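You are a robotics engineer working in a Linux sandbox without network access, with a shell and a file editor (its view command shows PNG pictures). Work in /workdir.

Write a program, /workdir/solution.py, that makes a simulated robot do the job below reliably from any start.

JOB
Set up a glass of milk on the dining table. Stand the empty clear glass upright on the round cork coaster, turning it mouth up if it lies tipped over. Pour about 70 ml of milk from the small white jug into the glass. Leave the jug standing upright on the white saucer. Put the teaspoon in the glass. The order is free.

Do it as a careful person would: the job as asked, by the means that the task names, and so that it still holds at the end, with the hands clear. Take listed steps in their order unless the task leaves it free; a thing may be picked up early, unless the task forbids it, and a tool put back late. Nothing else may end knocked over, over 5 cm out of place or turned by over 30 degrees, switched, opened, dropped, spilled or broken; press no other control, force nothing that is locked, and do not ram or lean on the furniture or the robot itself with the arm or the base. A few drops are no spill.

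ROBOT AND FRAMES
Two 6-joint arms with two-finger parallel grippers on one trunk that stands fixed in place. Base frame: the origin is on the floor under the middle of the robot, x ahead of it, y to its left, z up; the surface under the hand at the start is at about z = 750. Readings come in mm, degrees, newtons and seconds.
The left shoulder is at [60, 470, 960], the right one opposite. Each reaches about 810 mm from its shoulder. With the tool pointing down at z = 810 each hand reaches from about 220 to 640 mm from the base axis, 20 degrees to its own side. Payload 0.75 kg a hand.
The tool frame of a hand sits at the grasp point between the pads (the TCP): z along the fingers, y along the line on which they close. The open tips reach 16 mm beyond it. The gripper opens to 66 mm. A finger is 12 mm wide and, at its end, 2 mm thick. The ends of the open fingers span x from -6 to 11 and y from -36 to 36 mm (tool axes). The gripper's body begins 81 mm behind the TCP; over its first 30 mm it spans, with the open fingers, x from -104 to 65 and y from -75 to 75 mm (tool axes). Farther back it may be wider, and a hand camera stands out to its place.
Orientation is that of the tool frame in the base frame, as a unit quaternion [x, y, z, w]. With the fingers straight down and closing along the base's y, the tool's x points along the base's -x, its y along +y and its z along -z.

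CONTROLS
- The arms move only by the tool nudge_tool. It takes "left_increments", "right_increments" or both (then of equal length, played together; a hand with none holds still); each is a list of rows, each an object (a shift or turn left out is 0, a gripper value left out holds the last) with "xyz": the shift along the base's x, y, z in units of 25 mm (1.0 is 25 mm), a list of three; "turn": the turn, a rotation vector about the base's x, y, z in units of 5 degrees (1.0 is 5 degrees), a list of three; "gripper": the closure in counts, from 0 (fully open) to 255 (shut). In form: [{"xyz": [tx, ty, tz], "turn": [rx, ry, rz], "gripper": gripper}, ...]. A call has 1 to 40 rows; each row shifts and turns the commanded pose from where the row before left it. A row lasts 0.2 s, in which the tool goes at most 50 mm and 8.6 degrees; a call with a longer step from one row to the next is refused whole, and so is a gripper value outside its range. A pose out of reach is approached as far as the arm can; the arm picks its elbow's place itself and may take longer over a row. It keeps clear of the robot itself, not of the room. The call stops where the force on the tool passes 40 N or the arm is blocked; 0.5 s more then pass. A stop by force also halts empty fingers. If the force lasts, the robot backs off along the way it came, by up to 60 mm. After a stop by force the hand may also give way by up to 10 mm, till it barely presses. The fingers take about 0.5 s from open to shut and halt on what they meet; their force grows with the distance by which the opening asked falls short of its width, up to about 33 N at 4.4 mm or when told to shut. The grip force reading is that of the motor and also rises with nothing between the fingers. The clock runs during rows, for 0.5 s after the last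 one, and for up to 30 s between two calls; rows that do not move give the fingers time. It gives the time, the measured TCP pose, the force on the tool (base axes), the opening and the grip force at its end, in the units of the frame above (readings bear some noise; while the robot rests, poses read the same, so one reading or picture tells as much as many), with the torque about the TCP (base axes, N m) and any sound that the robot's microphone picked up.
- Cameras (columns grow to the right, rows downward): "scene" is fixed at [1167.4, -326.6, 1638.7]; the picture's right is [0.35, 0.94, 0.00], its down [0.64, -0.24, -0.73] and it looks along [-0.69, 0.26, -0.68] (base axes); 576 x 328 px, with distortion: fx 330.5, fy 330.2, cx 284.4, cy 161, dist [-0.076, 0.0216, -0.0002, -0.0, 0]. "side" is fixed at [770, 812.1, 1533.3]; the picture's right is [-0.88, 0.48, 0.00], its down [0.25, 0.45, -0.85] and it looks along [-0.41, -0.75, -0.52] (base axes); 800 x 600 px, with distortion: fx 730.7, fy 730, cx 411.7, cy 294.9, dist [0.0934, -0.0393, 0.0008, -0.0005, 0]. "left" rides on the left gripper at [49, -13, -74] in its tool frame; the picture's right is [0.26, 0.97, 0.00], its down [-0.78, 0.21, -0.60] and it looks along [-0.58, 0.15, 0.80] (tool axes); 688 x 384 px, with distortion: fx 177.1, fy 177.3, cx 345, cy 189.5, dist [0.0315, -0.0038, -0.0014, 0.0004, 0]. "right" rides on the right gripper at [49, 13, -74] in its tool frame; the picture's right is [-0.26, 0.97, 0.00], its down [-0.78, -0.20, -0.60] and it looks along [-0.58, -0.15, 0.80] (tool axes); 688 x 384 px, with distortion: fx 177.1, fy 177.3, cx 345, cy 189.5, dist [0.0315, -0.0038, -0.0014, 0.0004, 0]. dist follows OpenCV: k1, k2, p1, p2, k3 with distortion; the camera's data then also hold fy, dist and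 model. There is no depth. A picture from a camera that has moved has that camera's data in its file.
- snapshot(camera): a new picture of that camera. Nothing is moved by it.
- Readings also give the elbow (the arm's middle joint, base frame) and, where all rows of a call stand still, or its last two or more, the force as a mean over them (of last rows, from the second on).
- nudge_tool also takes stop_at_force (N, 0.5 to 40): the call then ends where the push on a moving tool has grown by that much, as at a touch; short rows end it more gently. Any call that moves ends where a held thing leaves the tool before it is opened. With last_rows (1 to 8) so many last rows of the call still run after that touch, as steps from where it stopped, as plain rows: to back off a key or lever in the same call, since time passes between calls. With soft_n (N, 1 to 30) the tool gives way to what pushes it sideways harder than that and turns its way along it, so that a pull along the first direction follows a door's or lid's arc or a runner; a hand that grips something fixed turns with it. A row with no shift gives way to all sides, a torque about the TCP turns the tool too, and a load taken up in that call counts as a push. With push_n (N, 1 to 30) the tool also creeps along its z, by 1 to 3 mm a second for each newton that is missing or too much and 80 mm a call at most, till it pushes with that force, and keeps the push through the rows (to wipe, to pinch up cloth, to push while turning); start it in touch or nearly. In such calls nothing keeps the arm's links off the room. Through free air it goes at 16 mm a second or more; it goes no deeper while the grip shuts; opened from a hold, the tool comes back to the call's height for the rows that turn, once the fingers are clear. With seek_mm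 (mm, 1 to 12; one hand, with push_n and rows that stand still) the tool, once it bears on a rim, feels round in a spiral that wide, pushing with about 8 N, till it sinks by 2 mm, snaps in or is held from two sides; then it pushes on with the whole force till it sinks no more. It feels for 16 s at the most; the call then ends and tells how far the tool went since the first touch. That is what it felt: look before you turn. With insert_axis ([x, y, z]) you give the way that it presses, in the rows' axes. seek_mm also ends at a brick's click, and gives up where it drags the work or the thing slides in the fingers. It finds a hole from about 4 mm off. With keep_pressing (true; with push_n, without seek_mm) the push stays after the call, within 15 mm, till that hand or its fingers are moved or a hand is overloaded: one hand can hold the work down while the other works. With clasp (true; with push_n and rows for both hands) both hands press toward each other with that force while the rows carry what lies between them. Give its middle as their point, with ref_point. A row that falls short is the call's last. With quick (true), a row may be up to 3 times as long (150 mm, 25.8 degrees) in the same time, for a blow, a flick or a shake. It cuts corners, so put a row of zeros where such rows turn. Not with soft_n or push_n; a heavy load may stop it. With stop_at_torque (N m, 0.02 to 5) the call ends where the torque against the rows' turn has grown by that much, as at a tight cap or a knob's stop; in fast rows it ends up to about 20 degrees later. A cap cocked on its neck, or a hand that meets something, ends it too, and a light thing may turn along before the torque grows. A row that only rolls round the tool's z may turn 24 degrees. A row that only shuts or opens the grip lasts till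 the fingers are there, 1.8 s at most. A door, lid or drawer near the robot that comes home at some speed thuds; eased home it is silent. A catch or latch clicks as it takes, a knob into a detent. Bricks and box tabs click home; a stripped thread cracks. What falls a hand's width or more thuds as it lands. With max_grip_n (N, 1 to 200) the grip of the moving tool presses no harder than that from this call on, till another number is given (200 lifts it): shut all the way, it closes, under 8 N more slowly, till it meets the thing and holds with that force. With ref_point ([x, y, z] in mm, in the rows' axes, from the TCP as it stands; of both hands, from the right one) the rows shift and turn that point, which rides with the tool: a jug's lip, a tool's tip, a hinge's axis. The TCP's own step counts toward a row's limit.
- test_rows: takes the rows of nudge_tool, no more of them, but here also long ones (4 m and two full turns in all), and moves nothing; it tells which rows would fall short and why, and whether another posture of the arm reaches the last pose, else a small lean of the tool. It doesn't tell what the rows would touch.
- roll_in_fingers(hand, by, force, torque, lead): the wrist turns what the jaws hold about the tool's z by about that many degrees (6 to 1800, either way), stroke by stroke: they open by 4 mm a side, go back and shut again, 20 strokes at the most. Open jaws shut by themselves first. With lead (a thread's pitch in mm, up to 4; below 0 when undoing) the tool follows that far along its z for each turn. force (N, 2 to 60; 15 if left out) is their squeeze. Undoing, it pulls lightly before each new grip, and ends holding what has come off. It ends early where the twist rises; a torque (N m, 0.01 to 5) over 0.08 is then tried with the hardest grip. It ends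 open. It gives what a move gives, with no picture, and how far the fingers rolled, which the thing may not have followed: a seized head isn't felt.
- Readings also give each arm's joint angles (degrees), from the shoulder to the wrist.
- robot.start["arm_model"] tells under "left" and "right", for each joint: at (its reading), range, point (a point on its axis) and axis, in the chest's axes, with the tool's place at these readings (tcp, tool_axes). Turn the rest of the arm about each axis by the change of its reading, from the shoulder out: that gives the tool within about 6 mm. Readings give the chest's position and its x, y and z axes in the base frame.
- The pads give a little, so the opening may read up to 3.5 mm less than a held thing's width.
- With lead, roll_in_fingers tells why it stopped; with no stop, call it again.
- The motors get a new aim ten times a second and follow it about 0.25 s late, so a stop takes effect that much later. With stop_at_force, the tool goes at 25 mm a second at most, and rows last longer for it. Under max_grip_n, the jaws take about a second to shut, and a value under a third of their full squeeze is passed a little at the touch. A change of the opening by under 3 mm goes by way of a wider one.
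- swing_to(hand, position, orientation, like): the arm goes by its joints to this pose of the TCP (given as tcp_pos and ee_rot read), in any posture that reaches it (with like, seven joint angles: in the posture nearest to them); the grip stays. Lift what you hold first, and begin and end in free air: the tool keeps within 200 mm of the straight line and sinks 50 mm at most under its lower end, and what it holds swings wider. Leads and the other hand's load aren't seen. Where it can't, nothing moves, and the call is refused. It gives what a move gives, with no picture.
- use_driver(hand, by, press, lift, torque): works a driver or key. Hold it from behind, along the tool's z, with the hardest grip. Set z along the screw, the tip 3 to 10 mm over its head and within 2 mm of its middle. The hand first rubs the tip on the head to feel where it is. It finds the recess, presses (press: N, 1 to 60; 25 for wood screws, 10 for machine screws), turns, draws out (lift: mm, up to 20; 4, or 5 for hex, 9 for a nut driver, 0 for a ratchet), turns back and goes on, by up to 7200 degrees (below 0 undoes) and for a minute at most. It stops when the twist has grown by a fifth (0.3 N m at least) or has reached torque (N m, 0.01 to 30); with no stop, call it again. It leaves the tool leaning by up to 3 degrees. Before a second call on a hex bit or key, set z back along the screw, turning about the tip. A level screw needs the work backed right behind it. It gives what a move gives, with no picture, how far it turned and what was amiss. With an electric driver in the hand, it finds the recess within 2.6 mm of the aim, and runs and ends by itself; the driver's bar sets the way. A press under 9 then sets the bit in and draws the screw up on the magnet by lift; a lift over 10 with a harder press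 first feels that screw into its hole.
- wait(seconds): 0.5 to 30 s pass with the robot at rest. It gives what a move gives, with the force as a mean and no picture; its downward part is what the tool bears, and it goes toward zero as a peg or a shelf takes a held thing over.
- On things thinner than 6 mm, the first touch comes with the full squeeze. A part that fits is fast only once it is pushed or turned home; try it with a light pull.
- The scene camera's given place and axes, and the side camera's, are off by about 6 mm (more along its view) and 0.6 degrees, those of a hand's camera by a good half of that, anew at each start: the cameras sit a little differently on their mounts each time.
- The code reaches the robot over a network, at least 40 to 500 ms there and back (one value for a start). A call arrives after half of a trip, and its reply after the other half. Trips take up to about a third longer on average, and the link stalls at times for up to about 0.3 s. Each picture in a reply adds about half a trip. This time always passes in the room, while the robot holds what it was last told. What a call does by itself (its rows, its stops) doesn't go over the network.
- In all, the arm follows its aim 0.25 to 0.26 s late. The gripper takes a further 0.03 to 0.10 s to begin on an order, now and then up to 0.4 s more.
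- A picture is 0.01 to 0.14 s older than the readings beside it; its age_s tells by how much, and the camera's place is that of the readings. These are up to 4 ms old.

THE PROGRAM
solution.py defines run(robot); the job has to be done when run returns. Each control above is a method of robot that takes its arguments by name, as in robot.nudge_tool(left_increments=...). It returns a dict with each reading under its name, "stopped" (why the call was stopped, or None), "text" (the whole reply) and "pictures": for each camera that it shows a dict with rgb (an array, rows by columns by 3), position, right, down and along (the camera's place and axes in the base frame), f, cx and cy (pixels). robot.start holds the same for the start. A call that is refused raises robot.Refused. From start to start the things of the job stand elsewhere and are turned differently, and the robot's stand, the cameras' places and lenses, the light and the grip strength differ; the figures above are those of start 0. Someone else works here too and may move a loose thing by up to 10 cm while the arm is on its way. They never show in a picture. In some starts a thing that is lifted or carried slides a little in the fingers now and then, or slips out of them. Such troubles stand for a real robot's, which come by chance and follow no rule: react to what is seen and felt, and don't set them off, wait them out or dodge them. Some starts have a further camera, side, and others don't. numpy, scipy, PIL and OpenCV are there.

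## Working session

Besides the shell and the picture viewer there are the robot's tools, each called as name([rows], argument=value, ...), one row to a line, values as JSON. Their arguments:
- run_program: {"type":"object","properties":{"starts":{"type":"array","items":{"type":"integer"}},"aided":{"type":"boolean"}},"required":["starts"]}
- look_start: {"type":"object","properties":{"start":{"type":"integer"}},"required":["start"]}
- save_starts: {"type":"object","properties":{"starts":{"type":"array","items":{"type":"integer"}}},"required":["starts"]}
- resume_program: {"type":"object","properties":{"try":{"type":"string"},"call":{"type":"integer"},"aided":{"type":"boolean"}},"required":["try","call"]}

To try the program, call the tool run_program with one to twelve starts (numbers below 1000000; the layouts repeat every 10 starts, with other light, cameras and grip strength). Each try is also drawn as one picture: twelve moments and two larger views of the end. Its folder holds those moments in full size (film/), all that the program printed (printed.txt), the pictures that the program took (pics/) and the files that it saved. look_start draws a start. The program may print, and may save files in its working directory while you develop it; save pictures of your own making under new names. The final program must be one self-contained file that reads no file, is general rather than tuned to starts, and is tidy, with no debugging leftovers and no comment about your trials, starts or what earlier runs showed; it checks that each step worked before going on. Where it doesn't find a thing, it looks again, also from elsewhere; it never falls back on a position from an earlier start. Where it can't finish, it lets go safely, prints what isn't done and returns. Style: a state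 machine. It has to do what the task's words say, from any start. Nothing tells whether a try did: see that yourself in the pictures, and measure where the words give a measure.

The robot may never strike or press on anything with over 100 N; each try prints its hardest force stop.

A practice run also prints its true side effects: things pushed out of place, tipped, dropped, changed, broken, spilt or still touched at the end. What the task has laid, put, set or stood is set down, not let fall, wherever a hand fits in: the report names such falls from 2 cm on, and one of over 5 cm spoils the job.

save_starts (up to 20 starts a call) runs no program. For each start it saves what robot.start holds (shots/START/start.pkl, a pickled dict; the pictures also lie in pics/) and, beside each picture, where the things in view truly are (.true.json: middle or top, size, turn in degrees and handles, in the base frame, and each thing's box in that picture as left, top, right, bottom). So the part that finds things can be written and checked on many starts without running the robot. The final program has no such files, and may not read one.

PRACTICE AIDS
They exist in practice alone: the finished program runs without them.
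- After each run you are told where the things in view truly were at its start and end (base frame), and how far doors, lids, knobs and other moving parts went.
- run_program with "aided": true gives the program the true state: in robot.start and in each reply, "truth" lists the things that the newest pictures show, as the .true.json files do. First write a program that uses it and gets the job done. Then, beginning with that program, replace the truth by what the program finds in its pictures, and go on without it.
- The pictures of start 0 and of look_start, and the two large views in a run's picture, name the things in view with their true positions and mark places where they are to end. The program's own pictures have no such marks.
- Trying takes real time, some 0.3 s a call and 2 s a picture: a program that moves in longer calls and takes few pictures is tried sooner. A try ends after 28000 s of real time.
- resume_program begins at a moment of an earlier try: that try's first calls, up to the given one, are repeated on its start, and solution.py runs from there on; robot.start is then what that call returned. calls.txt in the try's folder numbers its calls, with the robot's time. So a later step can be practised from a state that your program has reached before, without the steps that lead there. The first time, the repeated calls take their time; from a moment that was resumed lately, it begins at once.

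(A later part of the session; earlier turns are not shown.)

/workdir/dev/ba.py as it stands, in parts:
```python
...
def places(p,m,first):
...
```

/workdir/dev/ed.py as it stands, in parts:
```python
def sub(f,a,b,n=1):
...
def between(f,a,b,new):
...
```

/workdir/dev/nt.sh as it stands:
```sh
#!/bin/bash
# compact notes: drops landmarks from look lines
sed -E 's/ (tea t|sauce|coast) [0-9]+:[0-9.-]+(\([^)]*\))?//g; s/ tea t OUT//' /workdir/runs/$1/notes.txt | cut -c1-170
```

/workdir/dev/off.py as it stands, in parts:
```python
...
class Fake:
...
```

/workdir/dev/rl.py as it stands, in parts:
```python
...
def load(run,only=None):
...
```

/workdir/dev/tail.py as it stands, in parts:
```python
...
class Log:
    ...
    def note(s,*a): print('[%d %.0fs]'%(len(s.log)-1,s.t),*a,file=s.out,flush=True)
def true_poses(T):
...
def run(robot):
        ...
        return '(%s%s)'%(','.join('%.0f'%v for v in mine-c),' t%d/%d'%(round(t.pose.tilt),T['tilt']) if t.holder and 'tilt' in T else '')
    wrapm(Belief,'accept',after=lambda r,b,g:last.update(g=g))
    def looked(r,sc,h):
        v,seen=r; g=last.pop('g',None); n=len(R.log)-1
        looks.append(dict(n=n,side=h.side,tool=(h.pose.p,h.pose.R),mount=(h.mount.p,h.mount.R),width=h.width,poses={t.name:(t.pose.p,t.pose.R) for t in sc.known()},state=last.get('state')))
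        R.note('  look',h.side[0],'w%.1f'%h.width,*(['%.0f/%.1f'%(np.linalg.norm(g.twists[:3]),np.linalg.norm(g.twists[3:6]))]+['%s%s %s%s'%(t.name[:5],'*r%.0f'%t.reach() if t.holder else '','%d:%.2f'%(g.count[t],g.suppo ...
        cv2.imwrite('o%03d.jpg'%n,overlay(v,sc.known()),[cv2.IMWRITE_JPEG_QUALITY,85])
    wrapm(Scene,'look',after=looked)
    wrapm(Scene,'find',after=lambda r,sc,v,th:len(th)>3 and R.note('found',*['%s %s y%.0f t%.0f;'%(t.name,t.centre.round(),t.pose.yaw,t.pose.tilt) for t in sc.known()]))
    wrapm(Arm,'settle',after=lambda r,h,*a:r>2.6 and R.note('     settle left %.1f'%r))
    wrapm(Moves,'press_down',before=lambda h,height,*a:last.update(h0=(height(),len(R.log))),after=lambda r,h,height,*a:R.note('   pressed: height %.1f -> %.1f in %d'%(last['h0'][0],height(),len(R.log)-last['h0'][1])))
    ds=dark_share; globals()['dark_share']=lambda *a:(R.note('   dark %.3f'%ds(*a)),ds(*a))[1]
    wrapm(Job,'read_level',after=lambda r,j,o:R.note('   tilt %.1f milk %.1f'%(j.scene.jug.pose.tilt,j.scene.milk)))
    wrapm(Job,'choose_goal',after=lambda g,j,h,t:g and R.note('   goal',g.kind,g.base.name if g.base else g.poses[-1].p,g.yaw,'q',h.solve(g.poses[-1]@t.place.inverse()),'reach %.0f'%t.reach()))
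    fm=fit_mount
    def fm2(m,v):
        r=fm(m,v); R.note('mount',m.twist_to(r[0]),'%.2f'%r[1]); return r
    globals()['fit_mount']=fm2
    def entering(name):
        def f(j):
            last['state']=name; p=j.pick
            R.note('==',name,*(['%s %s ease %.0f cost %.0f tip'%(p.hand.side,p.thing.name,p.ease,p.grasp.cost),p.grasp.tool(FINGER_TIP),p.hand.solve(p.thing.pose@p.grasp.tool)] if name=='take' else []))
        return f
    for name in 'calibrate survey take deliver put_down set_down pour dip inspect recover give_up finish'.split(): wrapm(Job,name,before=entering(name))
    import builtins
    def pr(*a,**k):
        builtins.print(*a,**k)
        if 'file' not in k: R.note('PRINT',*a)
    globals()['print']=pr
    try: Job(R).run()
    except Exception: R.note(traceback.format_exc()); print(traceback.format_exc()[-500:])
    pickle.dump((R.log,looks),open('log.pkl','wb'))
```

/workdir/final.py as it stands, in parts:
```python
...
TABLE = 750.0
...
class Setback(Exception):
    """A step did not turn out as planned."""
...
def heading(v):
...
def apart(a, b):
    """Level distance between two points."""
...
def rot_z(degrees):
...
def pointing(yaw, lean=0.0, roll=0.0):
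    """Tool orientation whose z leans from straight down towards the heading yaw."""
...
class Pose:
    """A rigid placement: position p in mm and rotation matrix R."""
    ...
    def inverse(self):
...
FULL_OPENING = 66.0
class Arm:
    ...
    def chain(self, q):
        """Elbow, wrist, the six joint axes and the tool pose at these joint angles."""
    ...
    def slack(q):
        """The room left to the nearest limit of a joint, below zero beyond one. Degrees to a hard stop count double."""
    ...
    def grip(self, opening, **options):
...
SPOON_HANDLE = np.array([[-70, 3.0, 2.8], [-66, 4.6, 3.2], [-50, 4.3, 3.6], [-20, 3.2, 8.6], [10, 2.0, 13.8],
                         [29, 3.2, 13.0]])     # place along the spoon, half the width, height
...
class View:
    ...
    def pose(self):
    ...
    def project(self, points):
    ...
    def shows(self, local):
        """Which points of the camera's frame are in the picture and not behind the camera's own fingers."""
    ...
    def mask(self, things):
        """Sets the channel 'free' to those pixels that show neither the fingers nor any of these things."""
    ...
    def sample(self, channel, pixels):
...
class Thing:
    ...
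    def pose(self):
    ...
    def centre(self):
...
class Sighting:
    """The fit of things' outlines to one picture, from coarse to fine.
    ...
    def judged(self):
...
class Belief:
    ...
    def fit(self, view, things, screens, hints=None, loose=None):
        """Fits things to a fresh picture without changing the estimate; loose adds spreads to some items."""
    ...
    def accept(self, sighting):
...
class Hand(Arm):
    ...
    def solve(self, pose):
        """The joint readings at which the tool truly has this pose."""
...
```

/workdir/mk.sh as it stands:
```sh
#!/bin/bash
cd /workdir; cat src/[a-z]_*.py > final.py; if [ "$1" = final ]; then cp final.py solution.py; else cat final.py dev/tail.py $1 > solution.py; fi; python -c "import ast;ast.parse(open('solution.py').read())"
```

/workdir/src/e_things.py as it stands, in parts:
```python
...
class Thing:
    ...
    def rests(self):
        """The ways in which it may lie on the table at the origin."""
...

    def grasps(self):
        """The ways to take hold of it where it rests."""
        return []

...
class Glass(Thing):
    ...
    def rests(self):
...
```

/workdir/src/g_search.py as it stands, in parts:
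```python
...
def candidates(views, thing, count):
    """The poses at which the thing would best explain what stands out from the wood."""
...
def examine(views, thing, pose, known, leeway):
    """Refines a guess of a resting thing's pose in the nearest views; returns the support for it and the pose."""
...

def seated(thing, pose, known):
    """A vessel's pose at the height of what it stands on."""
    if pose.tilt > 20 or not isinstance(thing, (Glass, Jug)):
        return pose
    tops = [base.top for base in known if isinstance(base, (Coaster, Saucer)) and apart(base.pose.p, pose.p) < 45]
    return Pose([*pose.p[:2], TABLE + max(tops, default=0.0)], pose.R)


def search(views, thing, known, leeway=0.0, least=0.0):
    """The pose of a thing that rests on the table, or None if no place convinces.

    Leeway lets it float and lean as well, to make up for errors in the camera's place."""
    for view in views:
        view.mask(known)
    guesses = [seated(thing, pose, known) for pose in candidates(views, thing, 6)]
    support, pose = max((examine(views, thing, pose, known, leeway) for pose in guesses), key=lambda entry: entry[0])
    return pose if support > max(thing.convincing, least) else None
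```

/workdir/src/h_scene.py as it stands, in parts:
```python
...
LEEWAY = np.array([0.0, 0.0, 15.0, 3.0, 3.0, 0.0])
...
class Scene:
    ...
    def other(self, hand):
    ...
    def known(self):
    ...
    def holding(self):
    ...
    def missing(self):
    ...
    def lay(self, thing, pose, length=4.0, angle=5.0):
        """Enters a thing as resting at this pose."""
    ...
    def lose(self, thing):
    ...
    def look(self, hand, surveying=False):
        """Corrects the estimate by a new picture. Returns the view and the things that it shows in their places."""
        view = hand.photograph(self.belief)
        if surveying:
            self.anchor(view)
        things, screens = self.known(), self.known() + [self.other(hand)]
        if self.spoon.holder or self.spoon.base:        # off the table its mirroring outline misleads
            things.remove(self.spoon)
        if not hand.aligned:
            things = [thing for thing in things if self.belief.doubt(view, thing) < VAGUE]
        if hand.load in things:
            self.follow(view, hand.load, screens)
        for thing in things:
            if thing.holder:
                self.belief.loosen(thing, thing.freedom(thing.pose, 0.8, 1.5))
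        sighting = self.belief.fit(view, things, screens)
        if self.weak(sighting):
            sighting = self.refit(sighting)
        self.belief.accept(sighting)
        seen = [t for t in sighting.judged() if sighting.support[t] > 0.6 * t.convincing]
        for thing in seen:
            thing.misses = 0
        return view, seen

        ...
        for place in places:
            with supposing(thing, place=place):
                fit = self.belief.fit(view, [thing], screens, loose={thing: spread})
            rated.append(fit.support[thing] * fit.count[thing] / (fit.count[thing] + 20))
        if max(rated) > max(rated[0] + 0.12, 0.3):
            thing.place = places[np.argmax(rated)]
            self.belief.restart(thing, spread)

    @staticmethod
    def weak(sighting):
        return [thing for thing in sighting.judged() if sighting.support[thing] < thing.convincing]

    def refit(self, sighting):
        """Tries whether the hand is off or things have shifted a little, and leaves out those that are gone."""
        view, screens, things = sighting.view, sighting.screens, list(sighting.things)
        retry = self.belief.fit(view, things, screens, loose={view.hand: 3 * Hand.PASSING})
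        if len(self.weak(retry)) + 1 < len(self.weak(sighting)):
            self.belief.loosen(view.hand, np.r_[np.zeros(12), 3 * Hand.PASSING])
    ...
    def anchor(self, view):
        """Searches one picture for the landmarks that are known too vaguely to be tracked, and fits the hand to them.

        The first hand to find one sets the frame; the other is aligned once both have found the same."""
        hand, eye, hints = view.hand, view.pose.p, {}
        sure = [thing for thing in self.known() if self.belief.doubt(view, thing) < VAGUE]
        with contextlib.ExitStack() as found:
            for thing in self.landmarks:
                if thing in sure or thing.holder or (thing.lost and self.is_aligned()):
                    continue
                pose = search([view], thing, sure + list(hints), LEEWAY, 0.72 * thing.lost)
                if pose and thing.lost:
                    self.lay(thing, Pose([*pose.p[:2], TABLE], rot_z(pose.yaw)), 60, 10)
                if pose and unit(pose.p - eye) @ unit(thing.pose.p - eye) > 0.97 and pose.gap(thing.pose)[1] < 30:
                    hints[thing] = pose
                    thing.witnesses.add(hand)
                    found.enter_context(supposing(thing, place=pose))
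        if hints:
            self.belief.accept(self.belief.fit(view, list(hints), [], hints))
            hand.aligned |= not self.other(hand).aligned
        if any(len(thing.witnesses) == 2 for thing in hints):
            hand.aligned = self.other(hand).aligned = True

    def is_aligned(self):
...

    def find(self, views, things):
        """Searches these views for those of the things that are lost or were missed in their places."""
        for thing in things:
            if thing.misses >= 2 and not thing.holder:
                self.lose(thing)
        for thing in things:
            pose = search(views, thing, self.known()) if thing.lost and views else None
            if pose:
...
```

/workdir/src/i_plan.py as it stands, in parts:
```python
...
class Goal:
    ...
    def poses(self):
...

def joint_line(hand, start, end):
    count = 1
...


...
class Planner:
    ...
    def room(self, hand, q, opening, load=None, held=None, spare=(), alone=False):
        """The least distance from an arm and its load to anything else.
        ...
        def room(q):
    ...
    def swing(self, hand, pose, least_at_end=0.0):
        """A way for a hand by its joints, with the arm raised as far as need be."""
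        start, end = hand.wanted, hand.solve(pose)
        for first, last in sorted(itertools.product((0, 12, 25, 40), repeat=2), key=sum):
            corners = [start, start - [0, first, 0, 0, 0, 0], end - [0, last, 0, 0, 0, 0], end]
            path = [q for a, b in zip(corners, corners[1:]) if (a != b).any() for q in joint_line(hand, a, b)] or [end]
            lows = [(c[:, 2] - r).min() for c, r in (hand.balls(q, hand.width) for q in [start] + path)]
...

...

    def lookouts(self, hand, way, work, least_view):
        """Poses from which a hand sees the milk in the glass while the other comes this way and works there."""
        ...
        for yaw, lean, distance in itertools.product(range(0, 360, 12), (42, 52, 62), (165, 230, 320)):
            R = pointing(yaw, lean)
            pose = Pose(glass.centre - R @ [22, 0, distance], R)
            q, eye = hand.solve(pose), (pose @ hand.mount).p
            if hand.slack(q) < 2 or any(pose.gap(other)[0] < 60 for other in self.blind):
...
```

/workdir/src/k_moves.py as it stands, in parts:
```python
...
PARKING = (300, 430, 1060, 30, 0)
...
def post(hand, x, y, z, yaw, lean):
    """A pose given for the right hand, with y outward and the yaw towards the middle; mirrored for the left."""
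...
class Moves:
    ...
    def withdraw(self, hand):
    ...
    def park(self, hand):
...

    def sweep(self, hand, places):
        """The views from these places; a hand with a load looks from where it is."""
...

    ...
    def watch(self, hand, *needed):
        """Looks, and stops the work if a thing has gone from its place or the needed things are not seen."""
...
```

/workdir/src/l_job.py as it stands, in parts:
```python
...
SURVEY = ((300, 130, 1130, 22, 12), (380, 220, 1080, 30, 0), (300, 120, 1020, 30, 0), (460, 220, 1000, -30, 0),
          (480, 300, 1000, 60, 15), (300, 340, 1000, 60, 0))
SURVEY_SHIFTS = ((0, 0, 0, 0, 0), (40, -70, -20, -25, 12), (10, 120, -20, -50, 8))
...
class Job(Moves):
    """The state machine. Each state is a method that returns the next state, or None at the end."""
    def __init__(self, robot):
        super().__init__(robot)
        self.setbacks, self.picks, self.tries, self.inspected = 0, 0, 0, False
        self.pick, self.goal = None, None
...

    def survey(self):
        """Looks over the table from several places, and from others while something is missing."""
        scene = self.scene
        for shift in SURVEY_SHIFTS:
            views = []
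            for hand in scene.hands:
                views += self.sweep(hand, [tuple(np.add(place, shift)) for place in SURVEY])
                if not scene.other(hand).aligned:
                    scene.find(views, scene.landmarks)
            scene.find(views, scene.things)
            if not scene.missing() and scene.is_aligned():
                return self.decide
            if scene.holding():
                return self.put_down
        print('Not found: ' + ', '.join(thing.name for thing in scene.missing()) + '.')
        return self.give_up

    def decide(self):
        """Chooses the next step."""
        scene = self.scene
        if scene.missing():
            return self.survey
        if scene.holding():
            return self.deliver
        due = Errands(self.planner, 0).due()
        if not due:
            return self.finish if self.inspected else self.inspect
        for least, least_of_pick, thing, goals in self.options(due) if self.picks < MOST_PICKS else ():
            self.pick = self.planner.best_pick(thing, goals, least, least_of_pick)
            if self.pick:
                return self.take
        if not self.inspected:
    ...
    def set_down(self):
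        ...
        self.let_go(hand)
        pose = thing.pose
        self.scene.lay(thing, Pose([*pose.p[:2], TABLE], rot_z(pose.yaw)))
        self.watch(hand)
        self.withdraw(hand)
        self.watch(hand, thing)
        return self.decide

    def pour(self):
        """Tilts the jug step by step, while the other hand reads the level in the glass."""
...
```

View /workdir/viz/a.png

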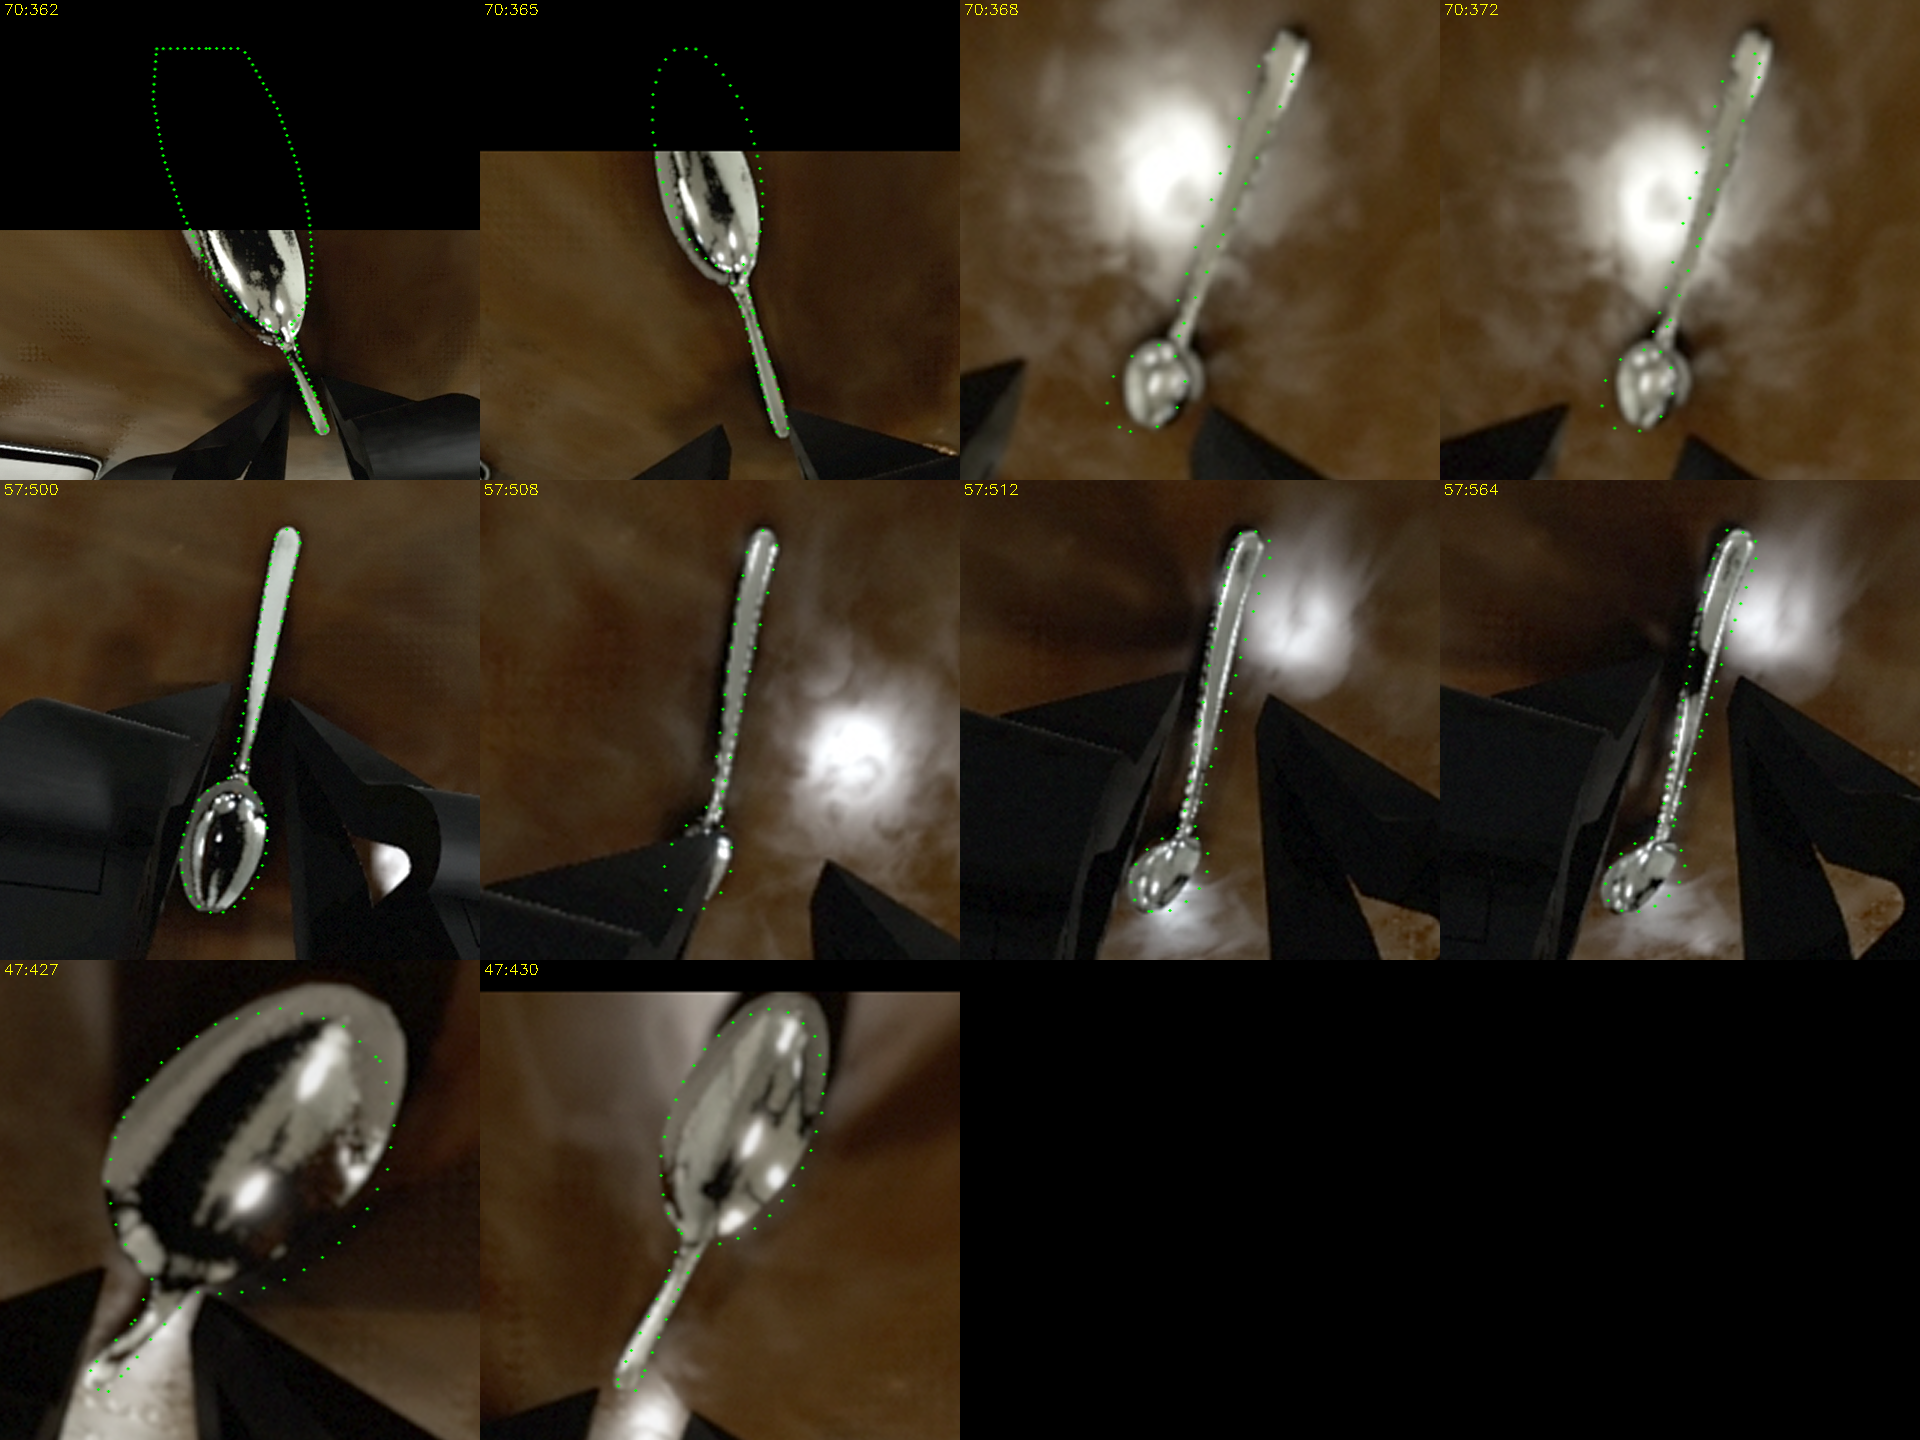

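```bash
cd /workdir && dev/nt.sh 016_start57 | awk -F'[[ ]' '($2>=540 && $2<=590)' | cut -c1-150 | grep -v "w6[56]"; cat > dev/t22.py <<'E'
exec(open('/workdir/dev/rl.py').read())
x=np.linspace(-62,56,24); SP=np.c_[x,0*x,np.interp(x,[-70,-50,-20,10,29,46],[2.8,3.6,8.6,13.8,13,6])]
good=[];bad=[]
for run in sorted(glob.glob('/workdir/runs/01[3-6]_*')):
    run=run.split('/')[-1]
    log,looks=pickle.load(open(f'/workdir/runs/{run}/log.pkl','rb'))
    ns=[l['n'] for l in looks if 'teaspoon' in l['poses'] and abs(l['poses']['teaspoon'][0][2]-750)<.1 and np.linalg.norm(l['tool'][0]-l['poses']['teaspoon'][0])<190]
    for v in load(run,ns):
        P=v.poses['teaspoon']; pts=P(SP); sh=v.shows(v.pose.inverse()(pts))
        T=true_poses(v.truth).get('teaspoon')
        if sh.sum()<8 or T is None: continue
        pl=v.sample('plain',v.project(pts[sh])[None])[0]
        d=apart(T.p,P.p); (good if d<14 else bad).append((np.mean(pl>50),np.mean(pl>60),np.median(pl),sh.sum(),d,run[1:3]+run[9:],v.n))
print(len(good),len(bad))
for g in sorted(good)[:14]: print('G',np.round(g[:5],2),*g[5:])
for g in sorted(bad)[::-1][:10]: print('B',np.round(g[:5],2),*g[5:])
E
python dev/t22.py
```

```text
[542 775s] found saucer [ 654. -284.  767.] y0 t0; coaster [254. 133. 753.] y0 t0; jug [ 641. -278.  806.] y161 t0; tea tin [ 601. -100.  808.] y91 t0
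[542 775s] == take left teaspoon ease 25 cost 6 tip [-36.    0.7   2.8] [-32.6  51.   66.4  -7.8  55.6 149.8]
[548 787s]      settle left 2.8
[549 787s]   look l w19.6 0/0.1 jug 44:0.70(1,-0,0) teasp 88:0.69(-2,1,0) glass 41:0.68(-1,1,0)
[551 790s]   look l w19.6 2/0.2 teasp 133:0.25(-2,2,0) glass 27:0.57(-1,1,0)
[563 802s]      settle left 3.8
[564 802s]   look l w19.6 0/0.1 teasp OUT(-2,2,0) glass 21:0.26(-1,1,0)
[565 802s]   look l w19.6 1/0.1 teasp 151:0.25(-2,2,0) glass 21:0.26(-1,1,0)
[571 808s]    pressed: height 5.9 -> -0.5 in 4
[572 809s] PRINT Setback: the teaspoon is not between the fingers.
[572 809s] == recover
[575 816s] == survey
294 8
G [ 0.6   0.33 50.57 15.    2.57] 1469 285
G [ 0.62  0.62 65.42 13.    5.47] 1648 313
G [ 0.68  0.58 73.1  19.    2.04] 1675 343
G [ 0.86  0.57 62.61 14.    1.96] 1353 385
G [ 0.86  0.64 68.46 14.    5.57] 1648 316
G [ 0.86  0.71 69.94 14.    1.97] 1353 388
G [ 0.86  0.82 67.15 22.    5.48] 1676 247
G [ 0.88  0.79 70.91 24.    6.81] 1673 312
G [ 0.88  0.83 71.33 24.    6.46] 1673 361
G [ 0.88  0.83 73.19 24.    3.71] 1356 354
G [ 0.9   0.8  72.95 10.    5.19] 1550 206
G [ 0.9   0.8  73.21 10.    5.26] 1550 198
G [ 0.9   0.8  73.54 10.    5.22] 1550 202
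G [ 0.9   0.8  73.77 10.    5.17] 1550 208
B [ 0.12  0.   39.41  8.   24.65] 1350 852
B [ 0.    0.   30.1  24.   81.94] 1676 256
B [ 0.    0.   29.67 22.   65.63] 1547 321
B [ 0.    0.   28.75 22.   65.63] 1547 322
B [ 0.    0.   28.32 24.   81.91] 1676 257
B [ 0.    0.   26.73 24.   24.65] 1350 855
B [ 0.    0.   25.28 16.   82.25] 1679 307
B [ 0.    0.   25.09 16.   82.25] 1679 308
```

```bash
cd /workdir && cat > dev/t23.py <<'E'
exec(open('/workdir/dev/rl.py').read())
log,looks=pickle.load(open('/workdir/runs/016_start57/log.pkl','rb'))
for n in range(549,574):
    r,c=log[n]; print(n,c['call'][:5],r.get('left_tcp_pos'),r.get('left_gripper_width'),r.get('left_wrist_force'),r.get('left_joint angles'))
E
python dev/t23.py;  dev/nt.sh 016_start57 | awk -F'[[ ]' '($2>=600)' | cut -c1-130 | grep -v "w6[56]" | head -20; grep -h "pressed" runs/016_*/notes.txt | awk '{print $5,$7,$9}' | tr '\n' ';'
```

```text
549 snaps None None None None
550 nudge [522.7, 154.2, 789.7] 19.6 [-16.4, 11.1, 3.2] [32.1, 48.6, 0.0, 66.3, 7.3, 58.5, -149.1]
551 snaps None None None None
552 nudge [519.5, 151.8, 784.1] 19.6 [8.2, -4.6, 3.1] [32.4, 48.9, 0.0, 67.0, 7.6, 57.5, -149.5]
553 nudge [521.5, 152.3, 791.3] 19.6 [13.3, -8.8, -7.3] [32.1, 48.1, 0.0, 67.3, 8.0, 57.4, -149.6]
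554 nudge [522.0, 152.2, 791.9] 19.6 [-14.1, 9.9, 3.0] [32.2, 48.0, 0.0, 67.3, 7.7, 57.3, -149.3]
555 nudge [521.9, 150.8, 790.0] 19.6 [-6.3, 4.6, 3.8] [32.4, 48.2, 0.0, 67.3, 7.6, 57.0, -149.2]
556 nudge [520.8, 151.0, 788.8] 19.6 [-7.6, 3.5, 3.2] [32.4, 48.3, 0.0, 67.3, 7.7, 57.1, -149.2]
557 nudge [520.7, 153.1, 788.4] 19.6 [-7.0, 4.1, 1.8] [32.2, 48.3, 0.0, 67.3, 7.6, 57.5, -149.1]
558 nudge [519.4, 149.0, 771.0] 19.6 [-15.6, 12.4, 4.8] [32.7, 50.6, 0.0, 66.3, 7.5, 56.6, -149.0]
559 nudge [520.8, 147.4, 771.0] 19.6 [5.9, -5.7, -7.8] [32.6, 50.6, 0.0, 66.4, 8.0, 55.9, -149.0]
560 nudge [521.5, 148.8, 775.2] 19.6 [19.2, -13.8, -6.2] [32.4, 50.0, 0.0, 66.9, 8.1, 55.9, -149.4]
561 nudge [521.7, 150.1, 775.0] 19.6 [-16.6, 11.3, 2.1] [32.4, 50.0, 0.0, 66.8, 7.8, 56.0, -149.4]
562 nudge [522.2, 148.9, 773.7] 19.6 [-18.4, 12.8, 3.5] [32.5, 50.5, 0.0, 66.1, 7.7, 56.4, -149.4]
563 nudge [520.2, 150.5, 770.3] 19.6 [20.9, -13.1, -6.2] [32.5, 50.4, 0.0, 67.0, 7.7, 55.8, -149.4]
564 snaps None None None None
565 snaps None None None None
566 nudge [520.1, 148.2, 771.8] 19.6 [-14.5, 10.3, 2.1] [32.7, 50.3, 0.0, 66.9, 7.7, 55.7, -148.9]
567 nudge [520.6, 147.9, 772.2] 19.6 [-15.9, 10.7, 2.0] [32.7, 50.3, 0.0, 66.8, 7.7, 55.7, -148.9]
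568 nudge [523.4, 145.7, 772.5] 19.6 [-19.6, 11.2, 3.3] [32.7, 50.8, 0.0, 65.7, 7.8, 55.9, -149.0]
569 nudge [523.4, 145.7, 769.6] 19.6 [-17.3, 10.6, 3.8] [32.7, 51.2, 0.0, 65.5, 7.8, 56.0, -149.1]
570 nudge [523.1, 146.0, 766.8] 19.6 [-16.7, 9.3, 5.0] [32.7, 51.5, 0.0, 65.4, 7.9, 56.0, -149.1]
571 nudge [523.0, 146.2, 765.7] 19.7 [-18.2, 11.0, 6.3] [32.7, 51.7, 0.0, 65.4, 7.9, 55.8, -149.1]
572 nudge [525.9, 144.4, 766.4] 0.0 [3.5, -3.0, 4.0] [32.6, 51.7, 0.0, 65.4, 8.2, 54.9, -149.5]
573 nudge [525.9, 144.6, 766.2] 20.4 [-8.8, 6.3, 4.4] [32.6, 51.7, 0.0, 65.4, 8.1, 54.9, -149.5]
[603 860s] found saucer [ 654. -283.  767.] y0 t0; coaster [254. 133. 753.] y0 t0; jug [ 641. -278.  806.] y161 t0; tea tin [ 601.
[603 860s] == take left teaspoon ease 24 cost 0 tip [-36.   0.   0.] [-34.8  53.7  60.4   5.   65.9 142. ]
[609 870s]   look l w20.3 1/0.1 teasp 108:0.66(-2,0,-1) glass 76:0.74(-0,-0,0)
[613 876s]   look l w20.3 2/0.1 teasp 140:0.46(-2,1,-1) glass OUT(-0,-0,0)
[626 887s]   look l w20.3 2/0.1 teasp 145:0.44(-2,1,-1) glass OUT(-0,-0,0)
[632 893s]      settle left 2.6
[636 896s]    pressed: height 8.0 -> 1.5 in 4
[638 897s]   look l w4.7 0/0.0 teasp*r7 OUT(0,1,-0 t1/177)
[640 900s]   look l w4.7 0/0.0 teasp*r7 OUT(0,0,-0 t0/177)
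[640 900s] == deliver
[640 900s]    goal dip glass 15 q [-42.1  40.6  92.4 -44.8  95.7 -37.5] reach 7
[645 915s]   look l w4.7 2/0.3 teasp*r7 OUT(2,1,-1 t17/161)
[647 918s]   look l w4.7 2/0.3 teasp*r7 OUT(2,3,-0 t35/142) glass 130:0.47(-0,-0,0)
[649 921s]   look l w4.7 3/0.2 teasp*r7 OUT(-1,3,-4 t39/138) glass 150:0.94(-0,-0,0)
[651 925s]   look l w4.7 0/0.0 teasp*r7 OUT(-3,0,-2 t48/130) glass 19:0.86(-0,-0,0)
[653 928s]   look l w4.7 0/0.0 teasp*r7 OUT(-4,-2,-1 t65/114)
[653 928s] == dip
[656 929s]   look l w4.7 0/0.0 teasp*r7 OUT(-4,-2,-1 t65/114)
[669 944s]    pressed: height 8.0 -> 3.4 in 5
[670 944s]    dark 0.093
8.2 1.9 6;8.2 -1.4 7;9.0 -0.4 6;5.1 -1.6 4;7.5 -7.9 6;9.3 1.1 6;9.3 -1.3 7;9.2 -2.1 7;9.6 2.6 7;9.1 -0.3 6;6.1 0.8 4;9.2 -1.5 5;5.9 -0.5 4;8.0 1.5 4;8.0 3.4 5;8.5 1.7 6;8.4 -1.9 7;8.1 -3.1 7;5.2 -1.1 4;7.4 -2.3 6;4.3 -1.7 4;6.6 -6.3 6;11.8 0.5 6;8.3 -1.6 6;8.6 -1.8 7;5.8 -1.3 4;7.1 -5.8 5;9.6 -1.3 7;9.7 0.4 6;9.3 1.2 6;10.6 -0.8 6;9.6 -2.3 7;9.4 0.2 6;8.5 -1.9 7;6.0 -1.1 4;8.1 -0.6 5;5.0 -1.2 4;8.9 1.0 5;6.4 -3.1 5;9.1 -5.5 6;9.9 -1.9 7;8.9 0.2 6;9.1 0.4 6;5.9 -2.7 5;7.0 -5.7 6;8.4 -0.1 6;9.1 -2.0 6;9.1 -0.4 6;5.6 0.5 4;9.3 -3.5 6;4.2 -0.9 4;8.3 0.2 5;8.1 -2.6 7;8.7 -1.8 7;7.8 2.2 6;9.0 -2.2 7;8.6 1.2 6;8.5 -1.9 7;8.4 0.8 6;9.4 -1.5 6;8.5 0.7 6;6.9 -1.0 4;7.7 -0.1 4;
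```

```bash
cd /workdir && cp -r src src_v4 && cat > /tmp/e1.py <<'E'
exec(open('/workdir/dev/ed.py').read())
# spoon's second opinion
sub('e_things.py','''    def grasps(self):
        """The ways to take hold of it where it rests."""
''','''    def glints(self, view):
        """Whether its colour shows it to be in its place, whatever its outline does."""
        return False

    def grasps(self):
        """The ways to take hold of it where it rests."""
''')
sub('e_things.py','''    def grasps(self):
        """Pinches across the handle with the lower fingertip on the table."""
''','''    def glints(self, view):
        """Glare and mirrored things blur its outline, but along its spine it stays grey."""
        x = np.linspace(-62, 56, 24)
        spine = self.pose(np.c_[x, 0 * x, np.interp(x, SPOON_HANDLE[:, 0], SPOON_HANDLE[:, 2])])
        spine = spine[view.shows(view.pose.inverse()(spine))]
        return len(spine) > 8 and np.mean(view.sample('plain', view.project(spine)[None]) > 50) > 0.6

    def grasps(self):
        """Pinches across the handle with the lower fingertip on the table."""
''')
sub('h_scene.py','''        sighting = self.belief.fit(view, things, screens)
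        if self.weak(sighting):
            sighting = self.refit(sighting)
        self.belief.accept(sighting)
        seen = [t for t in sighting.judged() if sighting.support[t] > 0.6 * t.convincing]
''','''        sighting = self.belief.fit(view, things, screens)
        if self.weak(sighting):
            sighting = self.refit(sighting)
        self.belief.accept(sighting)
        seen = [thing for thing in sighting.judged() if sighting.support[thing] > 0.6 * thing.convincing]
        seen += [thing for thing in things if not surveying and thing.glints(view)]
''')
# search with the last place
sub('g_search.py','''def search(views, thing, known, leeway=0.0, least=0.0):
    """The pose of a thing that rests on the table, or None if no place convinces.

    Leeway lets it float and lean as well, to make up for errors in the camera's place."""
    for view in views:
        view.mask(known)
    guesses = [seated(thing, pose, known) for pose in candidates(views, thing, 6)]
''','''def search(views, thing, known, least=0.0, hunches=(), leeway=0.0):
    """The pose of a thing that rests on the table, or None if no place convinces.

    Hunches are further poses to examine. Leeway lets it float and lean, to make up for errors in the camera's place."""
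    for view in views:
        view.mask(known)
    guesses = [seated(thing, pose, known) for pose in (*candidates(views, thing, 6), *hunches)]
''')
sub('h_scene.py',"search([view], thing, sure + list(hints), LEEWAY, 0.72 * thing.lost)","search([view], thing, sure + list(hints), 0.72 * thing.lost, leeway=LEEWAY)")
sub('h_scene.py',"self.lay(thing, Pose([*pose.p[:2], TABLE], rot_z(pose.yaw)), 60, 10)","self.lay(thing, standing(pose), 60, 10)")
sub('l_job.py','''        pose = thing.pose
        self.scene.lay(thing, Pose([*pose.p[:2], TABLE], rot_z(pose.yaw)))
''','''        self.scene.lay(thing, standing(thing.pose))
''')
sub('g_search.py','''def seated(thing, pose, known):''','''def standing(pose, turned=0.0):
    """The upright pose on the table beneath a pose."""
    return Pose([*pose.p[:2], TABLE], rot_z(pose.yaw + turned))


def seated(thing, pose, known):''')
between('h_scene.py','    def find(self, views, things):',None,'''    def find(self, views, things, least=0.0):
        """Searches these views for those of the things that are lost or were missed in their places."""
        for thing in things:
            if thing.misses >= 2 and not thing.holder:
                self.lose(thing)
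        for thing in things:
            if thing.lost and views:
                turns = (0, -20, 20, -40, 40)[:len(thing.yaws)] if thing.place else ()
                pose = search(views, thing, self.known(), least, [standing(thing.pose, angle) for angle in turns])
                if pose:
                    self.lay(thing, pose, 6, 6)
''')
sub('i_plan.py','''def joint_line(hand, start, end):''','''def facing(point, yaw, lean, distance):
    """A tool pose from which the hand's camera has a point in free view."""
    R = pointing(yaw, lean)
    return Pose(point - R @ [22, 0, distance], R)


def joint_line(hand, start, end):''')
sub('i_plan.py','''            R = pointing(yaw, lean)
            pose = Pose(glass.centre - R @ [22, 0, distance], R)
''','''            pose = facing(glass.centre, yaw, lean, distance)
''')
sub('i_plan.py','''    def lookouts(self, hand, way, work, least_view):''','''    def viewpoints(self, hand, point):
        """Up to three poses from which a hand sees a place on the table from different sides."""
        place, ahead, found = np.r_[point[:2], TABLE + 60], heading(point - hand.shoulder), []
        for yaw in ahead + np.arange(-60, 61, 15):
            poses = (facing(place, yaw, lean, 200) for lean in (60, 48, 36, 24))
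            found += [pose for pose in poses if hand.slack(hand.solve(pose)) > 4][:1]
        return [found[k] for k in sorted({0, len(found) // 2, len(found) - 1}) if found]

    def lookouts(self, hand, way, work, least_view):''')
sub('i_plan.py','''        start, end = hand.wanted, hand.solve(pose)
        for first''','''        start, end = hand.wanted, hand.solve(pose)
        if hand.slack(end) < -8:
            raise Setback(f'a pose is out of reach of the {hand.side} arm')
        for first''')
between('k_moves.py','    def sweep(self, hand, places):','    @staticmethod\n    def press_down','''    def sweep(self, hand, poses):
        """The views from these poses; a hand with a load looks from where it is."""
        if hand.load:
            return [self.scene.look(hand)[0]]
        self.park(self.scene.other(hand))
        hand.grip(FULL_OPENING)
        views, early = [], []
        for pose in itertools.chain(poses, early):
            with contextlib.suppress(Setback):
                self.swing(hand, pose, 30.0)
                view, _ = self.scene.look(hand, surveying=True)
                if hand.aligned:
                    views.append(view)
                elif pose not in early:
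                    early.append(pose)
        return views

''')
sub('l_job.py','''                views += self.sweep(hand, [tuple(np.add(place, shift)) for place in SURVEY])
''','''                views += self.sweep(hand, [post(hand, *np.add(place, shift)) for place in SURVEY])
''')
sub('l_job.py','''    def decide(self):
        """Chooses the next step."""
        scene = self.scene
        if scene.missing():
            return self.survey
''','''    def seek(self):
        """Looks round the places where the missing things were last, before searching the whole table."""
        scene = self.scene
        for thing in scene.missing():
            hand = min(scene.hands, key=lambda hand: (bool(hand.load), apart(hand.shoulder, thing.centre)))
            scene.find(self.sweep(hand, self.planner.viewpoints(hand, thing.centre)), [thing], 0.55)
        return self.survey if scene.missing() else self.decide

    def decide(self):
        """Chooses the next step."""
        scene = self.scene
        if scene.missing():
            return self.seek
''')
E
python /tmp/e1.py && cat > dev/t24.py <<'E'
exec(open('/workdir/dev/rl.py').read())
log,looks=pickle.load(open('/workdir/runs/016_start77/log.pkl','rb'))
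job=Job(Fake(log[0][0])); s=job.scene; h=s.hands[0]; v=load('016_start77',[255])[0]; v.hand=h; h.mount=Pose(*looks[0]['mount']); 
s.lay(s.tin,Pose([600,-100,750]))
for h2 in s.hands: h2.q=h2.wanted=h2.solve(post(h2,*PARKING))
for sx in ((626,-424),(542,-344),(651,-286),(664,-396),(498,-466),(543,-270)):
    s.lay(s.saucer,Pose([*sx,750])); out=[]
    for yaw in (0,90,165):
        s.lay(s.jug,Pose([*sx,756],rot_z(yaw)))
        for pose in job.planner.viewpoints(h,s.jug.centre):
            v.tool=pose; v.width=66
            g=Sighting(v,{s.jug:s.jug.pose},np.zeros((12,12)),s.known())
            out.append('%d/%.2f'%(g.count[s.jug],g.shown[s.jug])+('' if yaw else '(%d,%d,r%d)'%(180-pose.tilt,heading(pose.R[:,2]),job.planner.room(h,h.solve(pose),66))))
    print(sx,*out)
for pt in ((251,135),(300,-30),(340,-190),(480,-80),(560,30),(635,123),(700,0),(400,-350),(450,160)):
    h=min(s.hands,key=lambda h:apart(h.shoulder,pt)); print(pt,h.side,[(round(180-p.tilt),round(heading(p.R[:,2])),round(p.p[2]),round(job.planner.room(h,h.solve(p),66))) for p in job.planner.viewpoints(h,np.r_[pt,750])])
E
python dev/t24.py
```

```text
(626, -424) 52/0.24(60,-55,r157) 61/0.24(36,4,r218) 112/0.50(60,64,r157) 34/0.19 91/0.36 72/0.40 43/0.21 53/0.27 119/0.52
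(542, -344) 85/0.40(60,-45,r143) 56/0.23(36,14,r196) 122/0.54(60,74,r157) 83/0.39 90/0.35 66/0.37 44/0.29 50/0.25 116/0.50
(651, -286) 55/0.27(60,-43,r51) 58/0.24(36,16,r218) 114/0.50(60,76,r157) 71/0.33 91/0.35 78/0.44 40/0.27 54/0.25 88/0.38
(664, -396) 53/0.25(60,-53,r64) 62/0.25(36,6,r218) 92/0.42(60,66,r157) 51/0.26 93/0.36 69/0.37 54/0.26 43/0.22 117/0.50
(498, -466) 35/0.16(60,-59,r143) 59/0.24(36,0,r187) 112/0.53(60,60,r143) 14/0.09 90/0.35 74/0.40 24/0.11 50/0.25 136/0.58
(543, -270) 83/0.40(60,-38,r132) 55/0.22(36,21,r196) 102/0.44(60,81,r157) 95/0.43 94/0.35 49/0.27 51/0.36 49/0.23 106/0.46
(251, 135) left [(60, -120, 929, 110), (48, -60, 960, 140), (60, 0, 929, -4)]
(300, -30) right [(60, 1, 929, -64), (36, 61, 985, 112), (60, 121, 929, 74)]
(340, -190) right [(60, -15, 929, 1), (36, 45, 985, 163), (60, 105, 929, 116)]
(480, -80) right [(60, -17, 929, 55), (36, 43, 985, 175), (60, 103, 929, 55)]
(560, 30) left [(60, -101, 929, 157), (36, -41, 985, 198), (60, 19, 929, 86)]
(635, 123) left [(60, -91, 929, 157), (36, -31, 985, 218), (60, 29, 929, 123)]
(700, 0) right [(60, 6, 929, 52), (48, 36, 960, 79), (60, 66, 929, 49)]
(400, -350) right [(60, -41, 929, 63), (48, 19, 960, 140), (60, 79, 929, 119)]
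(450, 160) left [(60, -98, 929, 157), (36, -38, 985, 163), (60, 22, 929, 45)]
```

```bash
cd /workdir && cat > /tmp/e2.py <<'E'
exec(open('/workdir/dev/ed.py').read())
between('i_plan.py','    def viewpoints(self, hand, point):','    def lookouts','''    def viewpoints(self, hand, point):
        """Up to four poses from which a hand sees a place on the table from different sides."""
        def suits(pose):
            q = hand.solve(pose)
            return hand.slack(q) > 4 and self.room(hand, q, FULL_OPENING, alone=True) > 35

        place, found = np.r_[point[:2], TABLE + 60], []
        for yaw in heading(point - hand.shoulder) + np.arange(-60, 61, 15):
            found += itertools.islice(filter(suits, (facing(place, yaw, lean, 200) for lean in (60, 48, 36, 24))), 1)
        return [found[round(k)] for k in np.linspace(0, len(found) - 1, min(len(found), 4))]

''')
between('l_job.py','    def survey(self):','        if scene.holding():\n            return self.deliver','''    def survey(self):
        """Looks over the whole table from several places, and from other ones in each further round."""
        scene, shift, views = self.scene, SURVEY_SHIFTS[self.rounds], []
        for hand in scene.hands:
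            views += self.sweep(hand, [post(hand, *np.add(place, shift)) for place in SURVEY])
            if not scene.other(hand).aligned:
                scene.find(views, scene.landmarks)
        scene.find(views, scene.things)
        if scene.missing() and scene.holding():
            return self.put_down
        self.rounds += 1
        return self.decide

    def seek(self):
        """Looks round the places where the missing things were last seen."""
        scene = self.scene
        for thing in [thing for thing in scene.missing() if thing.place]:
            hand = min(scene.hands, key=lambda hand: (bool(hand.load), apart(hand.shoulder, thing.centre)))
            scene.find(self.sweep(hand, self.planner.viewpoints(hand, thing.centre)), [thing], 0.5)
        return self.survey if scene.missing() else self.decide

    def decide(self):
        """Chooses the next step."""
        scene = self.scene
        if scene.missing() or not scene.is_aligned():
            if self.rounds < len(SURVEY_SHIFTS):
                return self.seek if scene.is_aligned() else self.survey
            print('Not found: ' + (', '.join(thing.name for thing in scene.missing()) or 'a landmark') + '.')
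            return self.give_up
        self.rounds = 0
''')
sub('l_job.py',"self.setbacks, self.picks, self.tries, self.inspected = 0, 0, 0, False","self.setbacks, self.picks, self.tries, self.rounds, self.inspected = 0, 0, 0, 0, False")
sub('l_job.py','''        self.withdraw(hand)
        self.watch(hand, thing)
        return self.decide
''','''        self.withdraw(hand)
        if thing not in self.scene.look(hand)[1]:       # from above, a jug hardly stands out from the saucer
            self.scene.lose(thing)
        return self.decide
''')
sub('dev/tail.py',"'calibrate survey take","'calibrate survey seek take")
sub('dev/tail.py',"lambda r,sc,v,th:len(th)>3 and R.note('found',*['%s %s y%.0f t%.0f;'%(t.name,t.centre.round(),t.pose.yaw,t.pose.tilt) for t in sc.known()]))","lambda r,sc,v,th,*a:len(th)!=3 and R.note('found',len(v),*['%s %s y%.0f t%.0f;'%(t.name[:5],t.centre.round(),t.pose.yaw,t.pose.tilt) for t in th if not t.lost]))")
E
python /tmp/e2.py && python dev/t24.py; cat dev/milkdata.py; ls -la /tmp/milk.pkl
```

```text
(626, -424) 52/0.24(60,-55,r157) 45/0.25(60,-10,r151) 45/0.24(60,19,r157) 112/0.50(60,64,r157) 34/0.19 75/0.33 78/0.35 72/0.40 43/0.21 33/0.23 36/0.23 119/0.52
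(542, -344) 85/0.40(60,-45,r143) 56/0.30(60,0,r102) 64/0.34(60,29,r117) 122/0.54(60,74,r157) 83/0.39 104/0.45 105/0.48 66/0.37 44/0.29 40/0.28 83/0.39 116/0.50
(651, -286) 55/0.27(60,-43,r51) 40/0.22(60,1,r157) 40/0.22(60,31,r157) 114/0.50(60,76,r157) 71/0.33 63/0.27 71/0.32 78/0.44 40/0.27 27/0.18 69/0.32 88/0.38
(664, -396) 53/0.25(60,-53,r64) 33/0.18(60,-8,r157) 36/0.20(60,21,r157) 92/0.42(60,66,r157) 51/0.26 60/0.26 62/0.28 69/0.37 54/0.26 25/0.17 39/0.20 117/0.50
(498, -466) 35/0.16(60,-59,r143) 50/0.28(60,-14,r102) 58/0.33(60,15,r102) 112/0.53(60,60,r143) 14/0.09 106/0.46 114/0.50 74/0.40 24/0.11 44/0.29 50/0.34 136/0.58
(543, -270) 83/0.40(60,-38,r132) 56/0.31(60,6,r102) 56/0.31(60,36,r131) 102/0.44(60,81,r157) 95/0.43 102/0.45 63/0.30 49/0.27 51/0.36 43/0.30 67/0.30 106/0.46
(251, 135) left [(60, -120, 929, 110), (60, -90, 929, 102), (48, -45, 960, 136), (60, -15, 929, 57)]
(300, -30) right [(24, 1, 1002, 58), (60, 46, 929, 69), (60, 76, 929, 102), (60, 121, 929, 74)]
(340, -190) right [(36, -15, 985, 48), (48, 30, 960, 140), (48, 60, 960, 140), (60, 105, 929, 116)]
(480, -80) right [(60, -17, 929, 55), (60, 28, 929, 102), (60, 58, 929, 91), (60, 103, 929, 55)]
(560, 30) left [(60, -101, 929, 157), (60, -56, 929, 157), (60, -26, 929, 112), (60, 19, 929, 86)]
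(635, 123) left [(60, -91, 929, 157), (60, -46, 929, 157), (60, -16, 929, 151), (60, 29, 929, 123)]
(700, 0) right [(60, 6, 929, 52), (60, 21, 929, 49), (60, 51, 929, 49), (60, 66, 929, 49)]
(400, -350) right [(60, -41, 929, 63), (48, 4, 960, 140), (48, 34, 960, 140), (60, 79, 929, 119)]
(450, 160) left [(60, -98, 929, 157), (60, -53, 929, 102), (60, -23, 929, 102), (60, 22, 929, 45)]
exec(open('/workdir/dev/rl.py').read())
import re,os
D=[]
for d in sorted(glob.glob('runs/01[3-9]_*')+glob.glob('runs/02*_*')):
    run=d.split('/')[1]; R=[(int(m[0]),float(m[1]),float(m[2])) for m in re.findall(r'\[(\d+) \d+s\] +tilt ([\d.]+) milk ([\d.]+)',open(d+'/notes.txt').read())]
    if not R: continue
    R=R[:1]+[r for r in R[1:] if r[1]>53 or r[1]<20]; V={v.n:v for v in load(run,[r[0] for r in R])}; g=Glass()
    for n,tilt,ml in R:
        v=V[n]; g.place=v.poses['glass']; levels=np.arange(0,70,.25); px=v.project(far_edges(g,v.pose.p,levels))
        rgb=np.stack([cv2.remap(v.rgb[...,c].astype(np.float32),px[...,0].astype(np.float32),px[...,1].astype(np.float32),cv2.INTER_CUBIC) for c in range(3)],-1)
        D.append(dict(run=run,n=n,tilt=tilt,ml=ml,rgb=rgb,coaster=g.pose.p[2]>753,side=v.hand.side))
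pickle.dump(D,open('/tmp/milk.pkl','wb'))
-rw-r--r-- 1 agent agent 27247848 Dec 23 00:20 /tmp/milk.pkl
```

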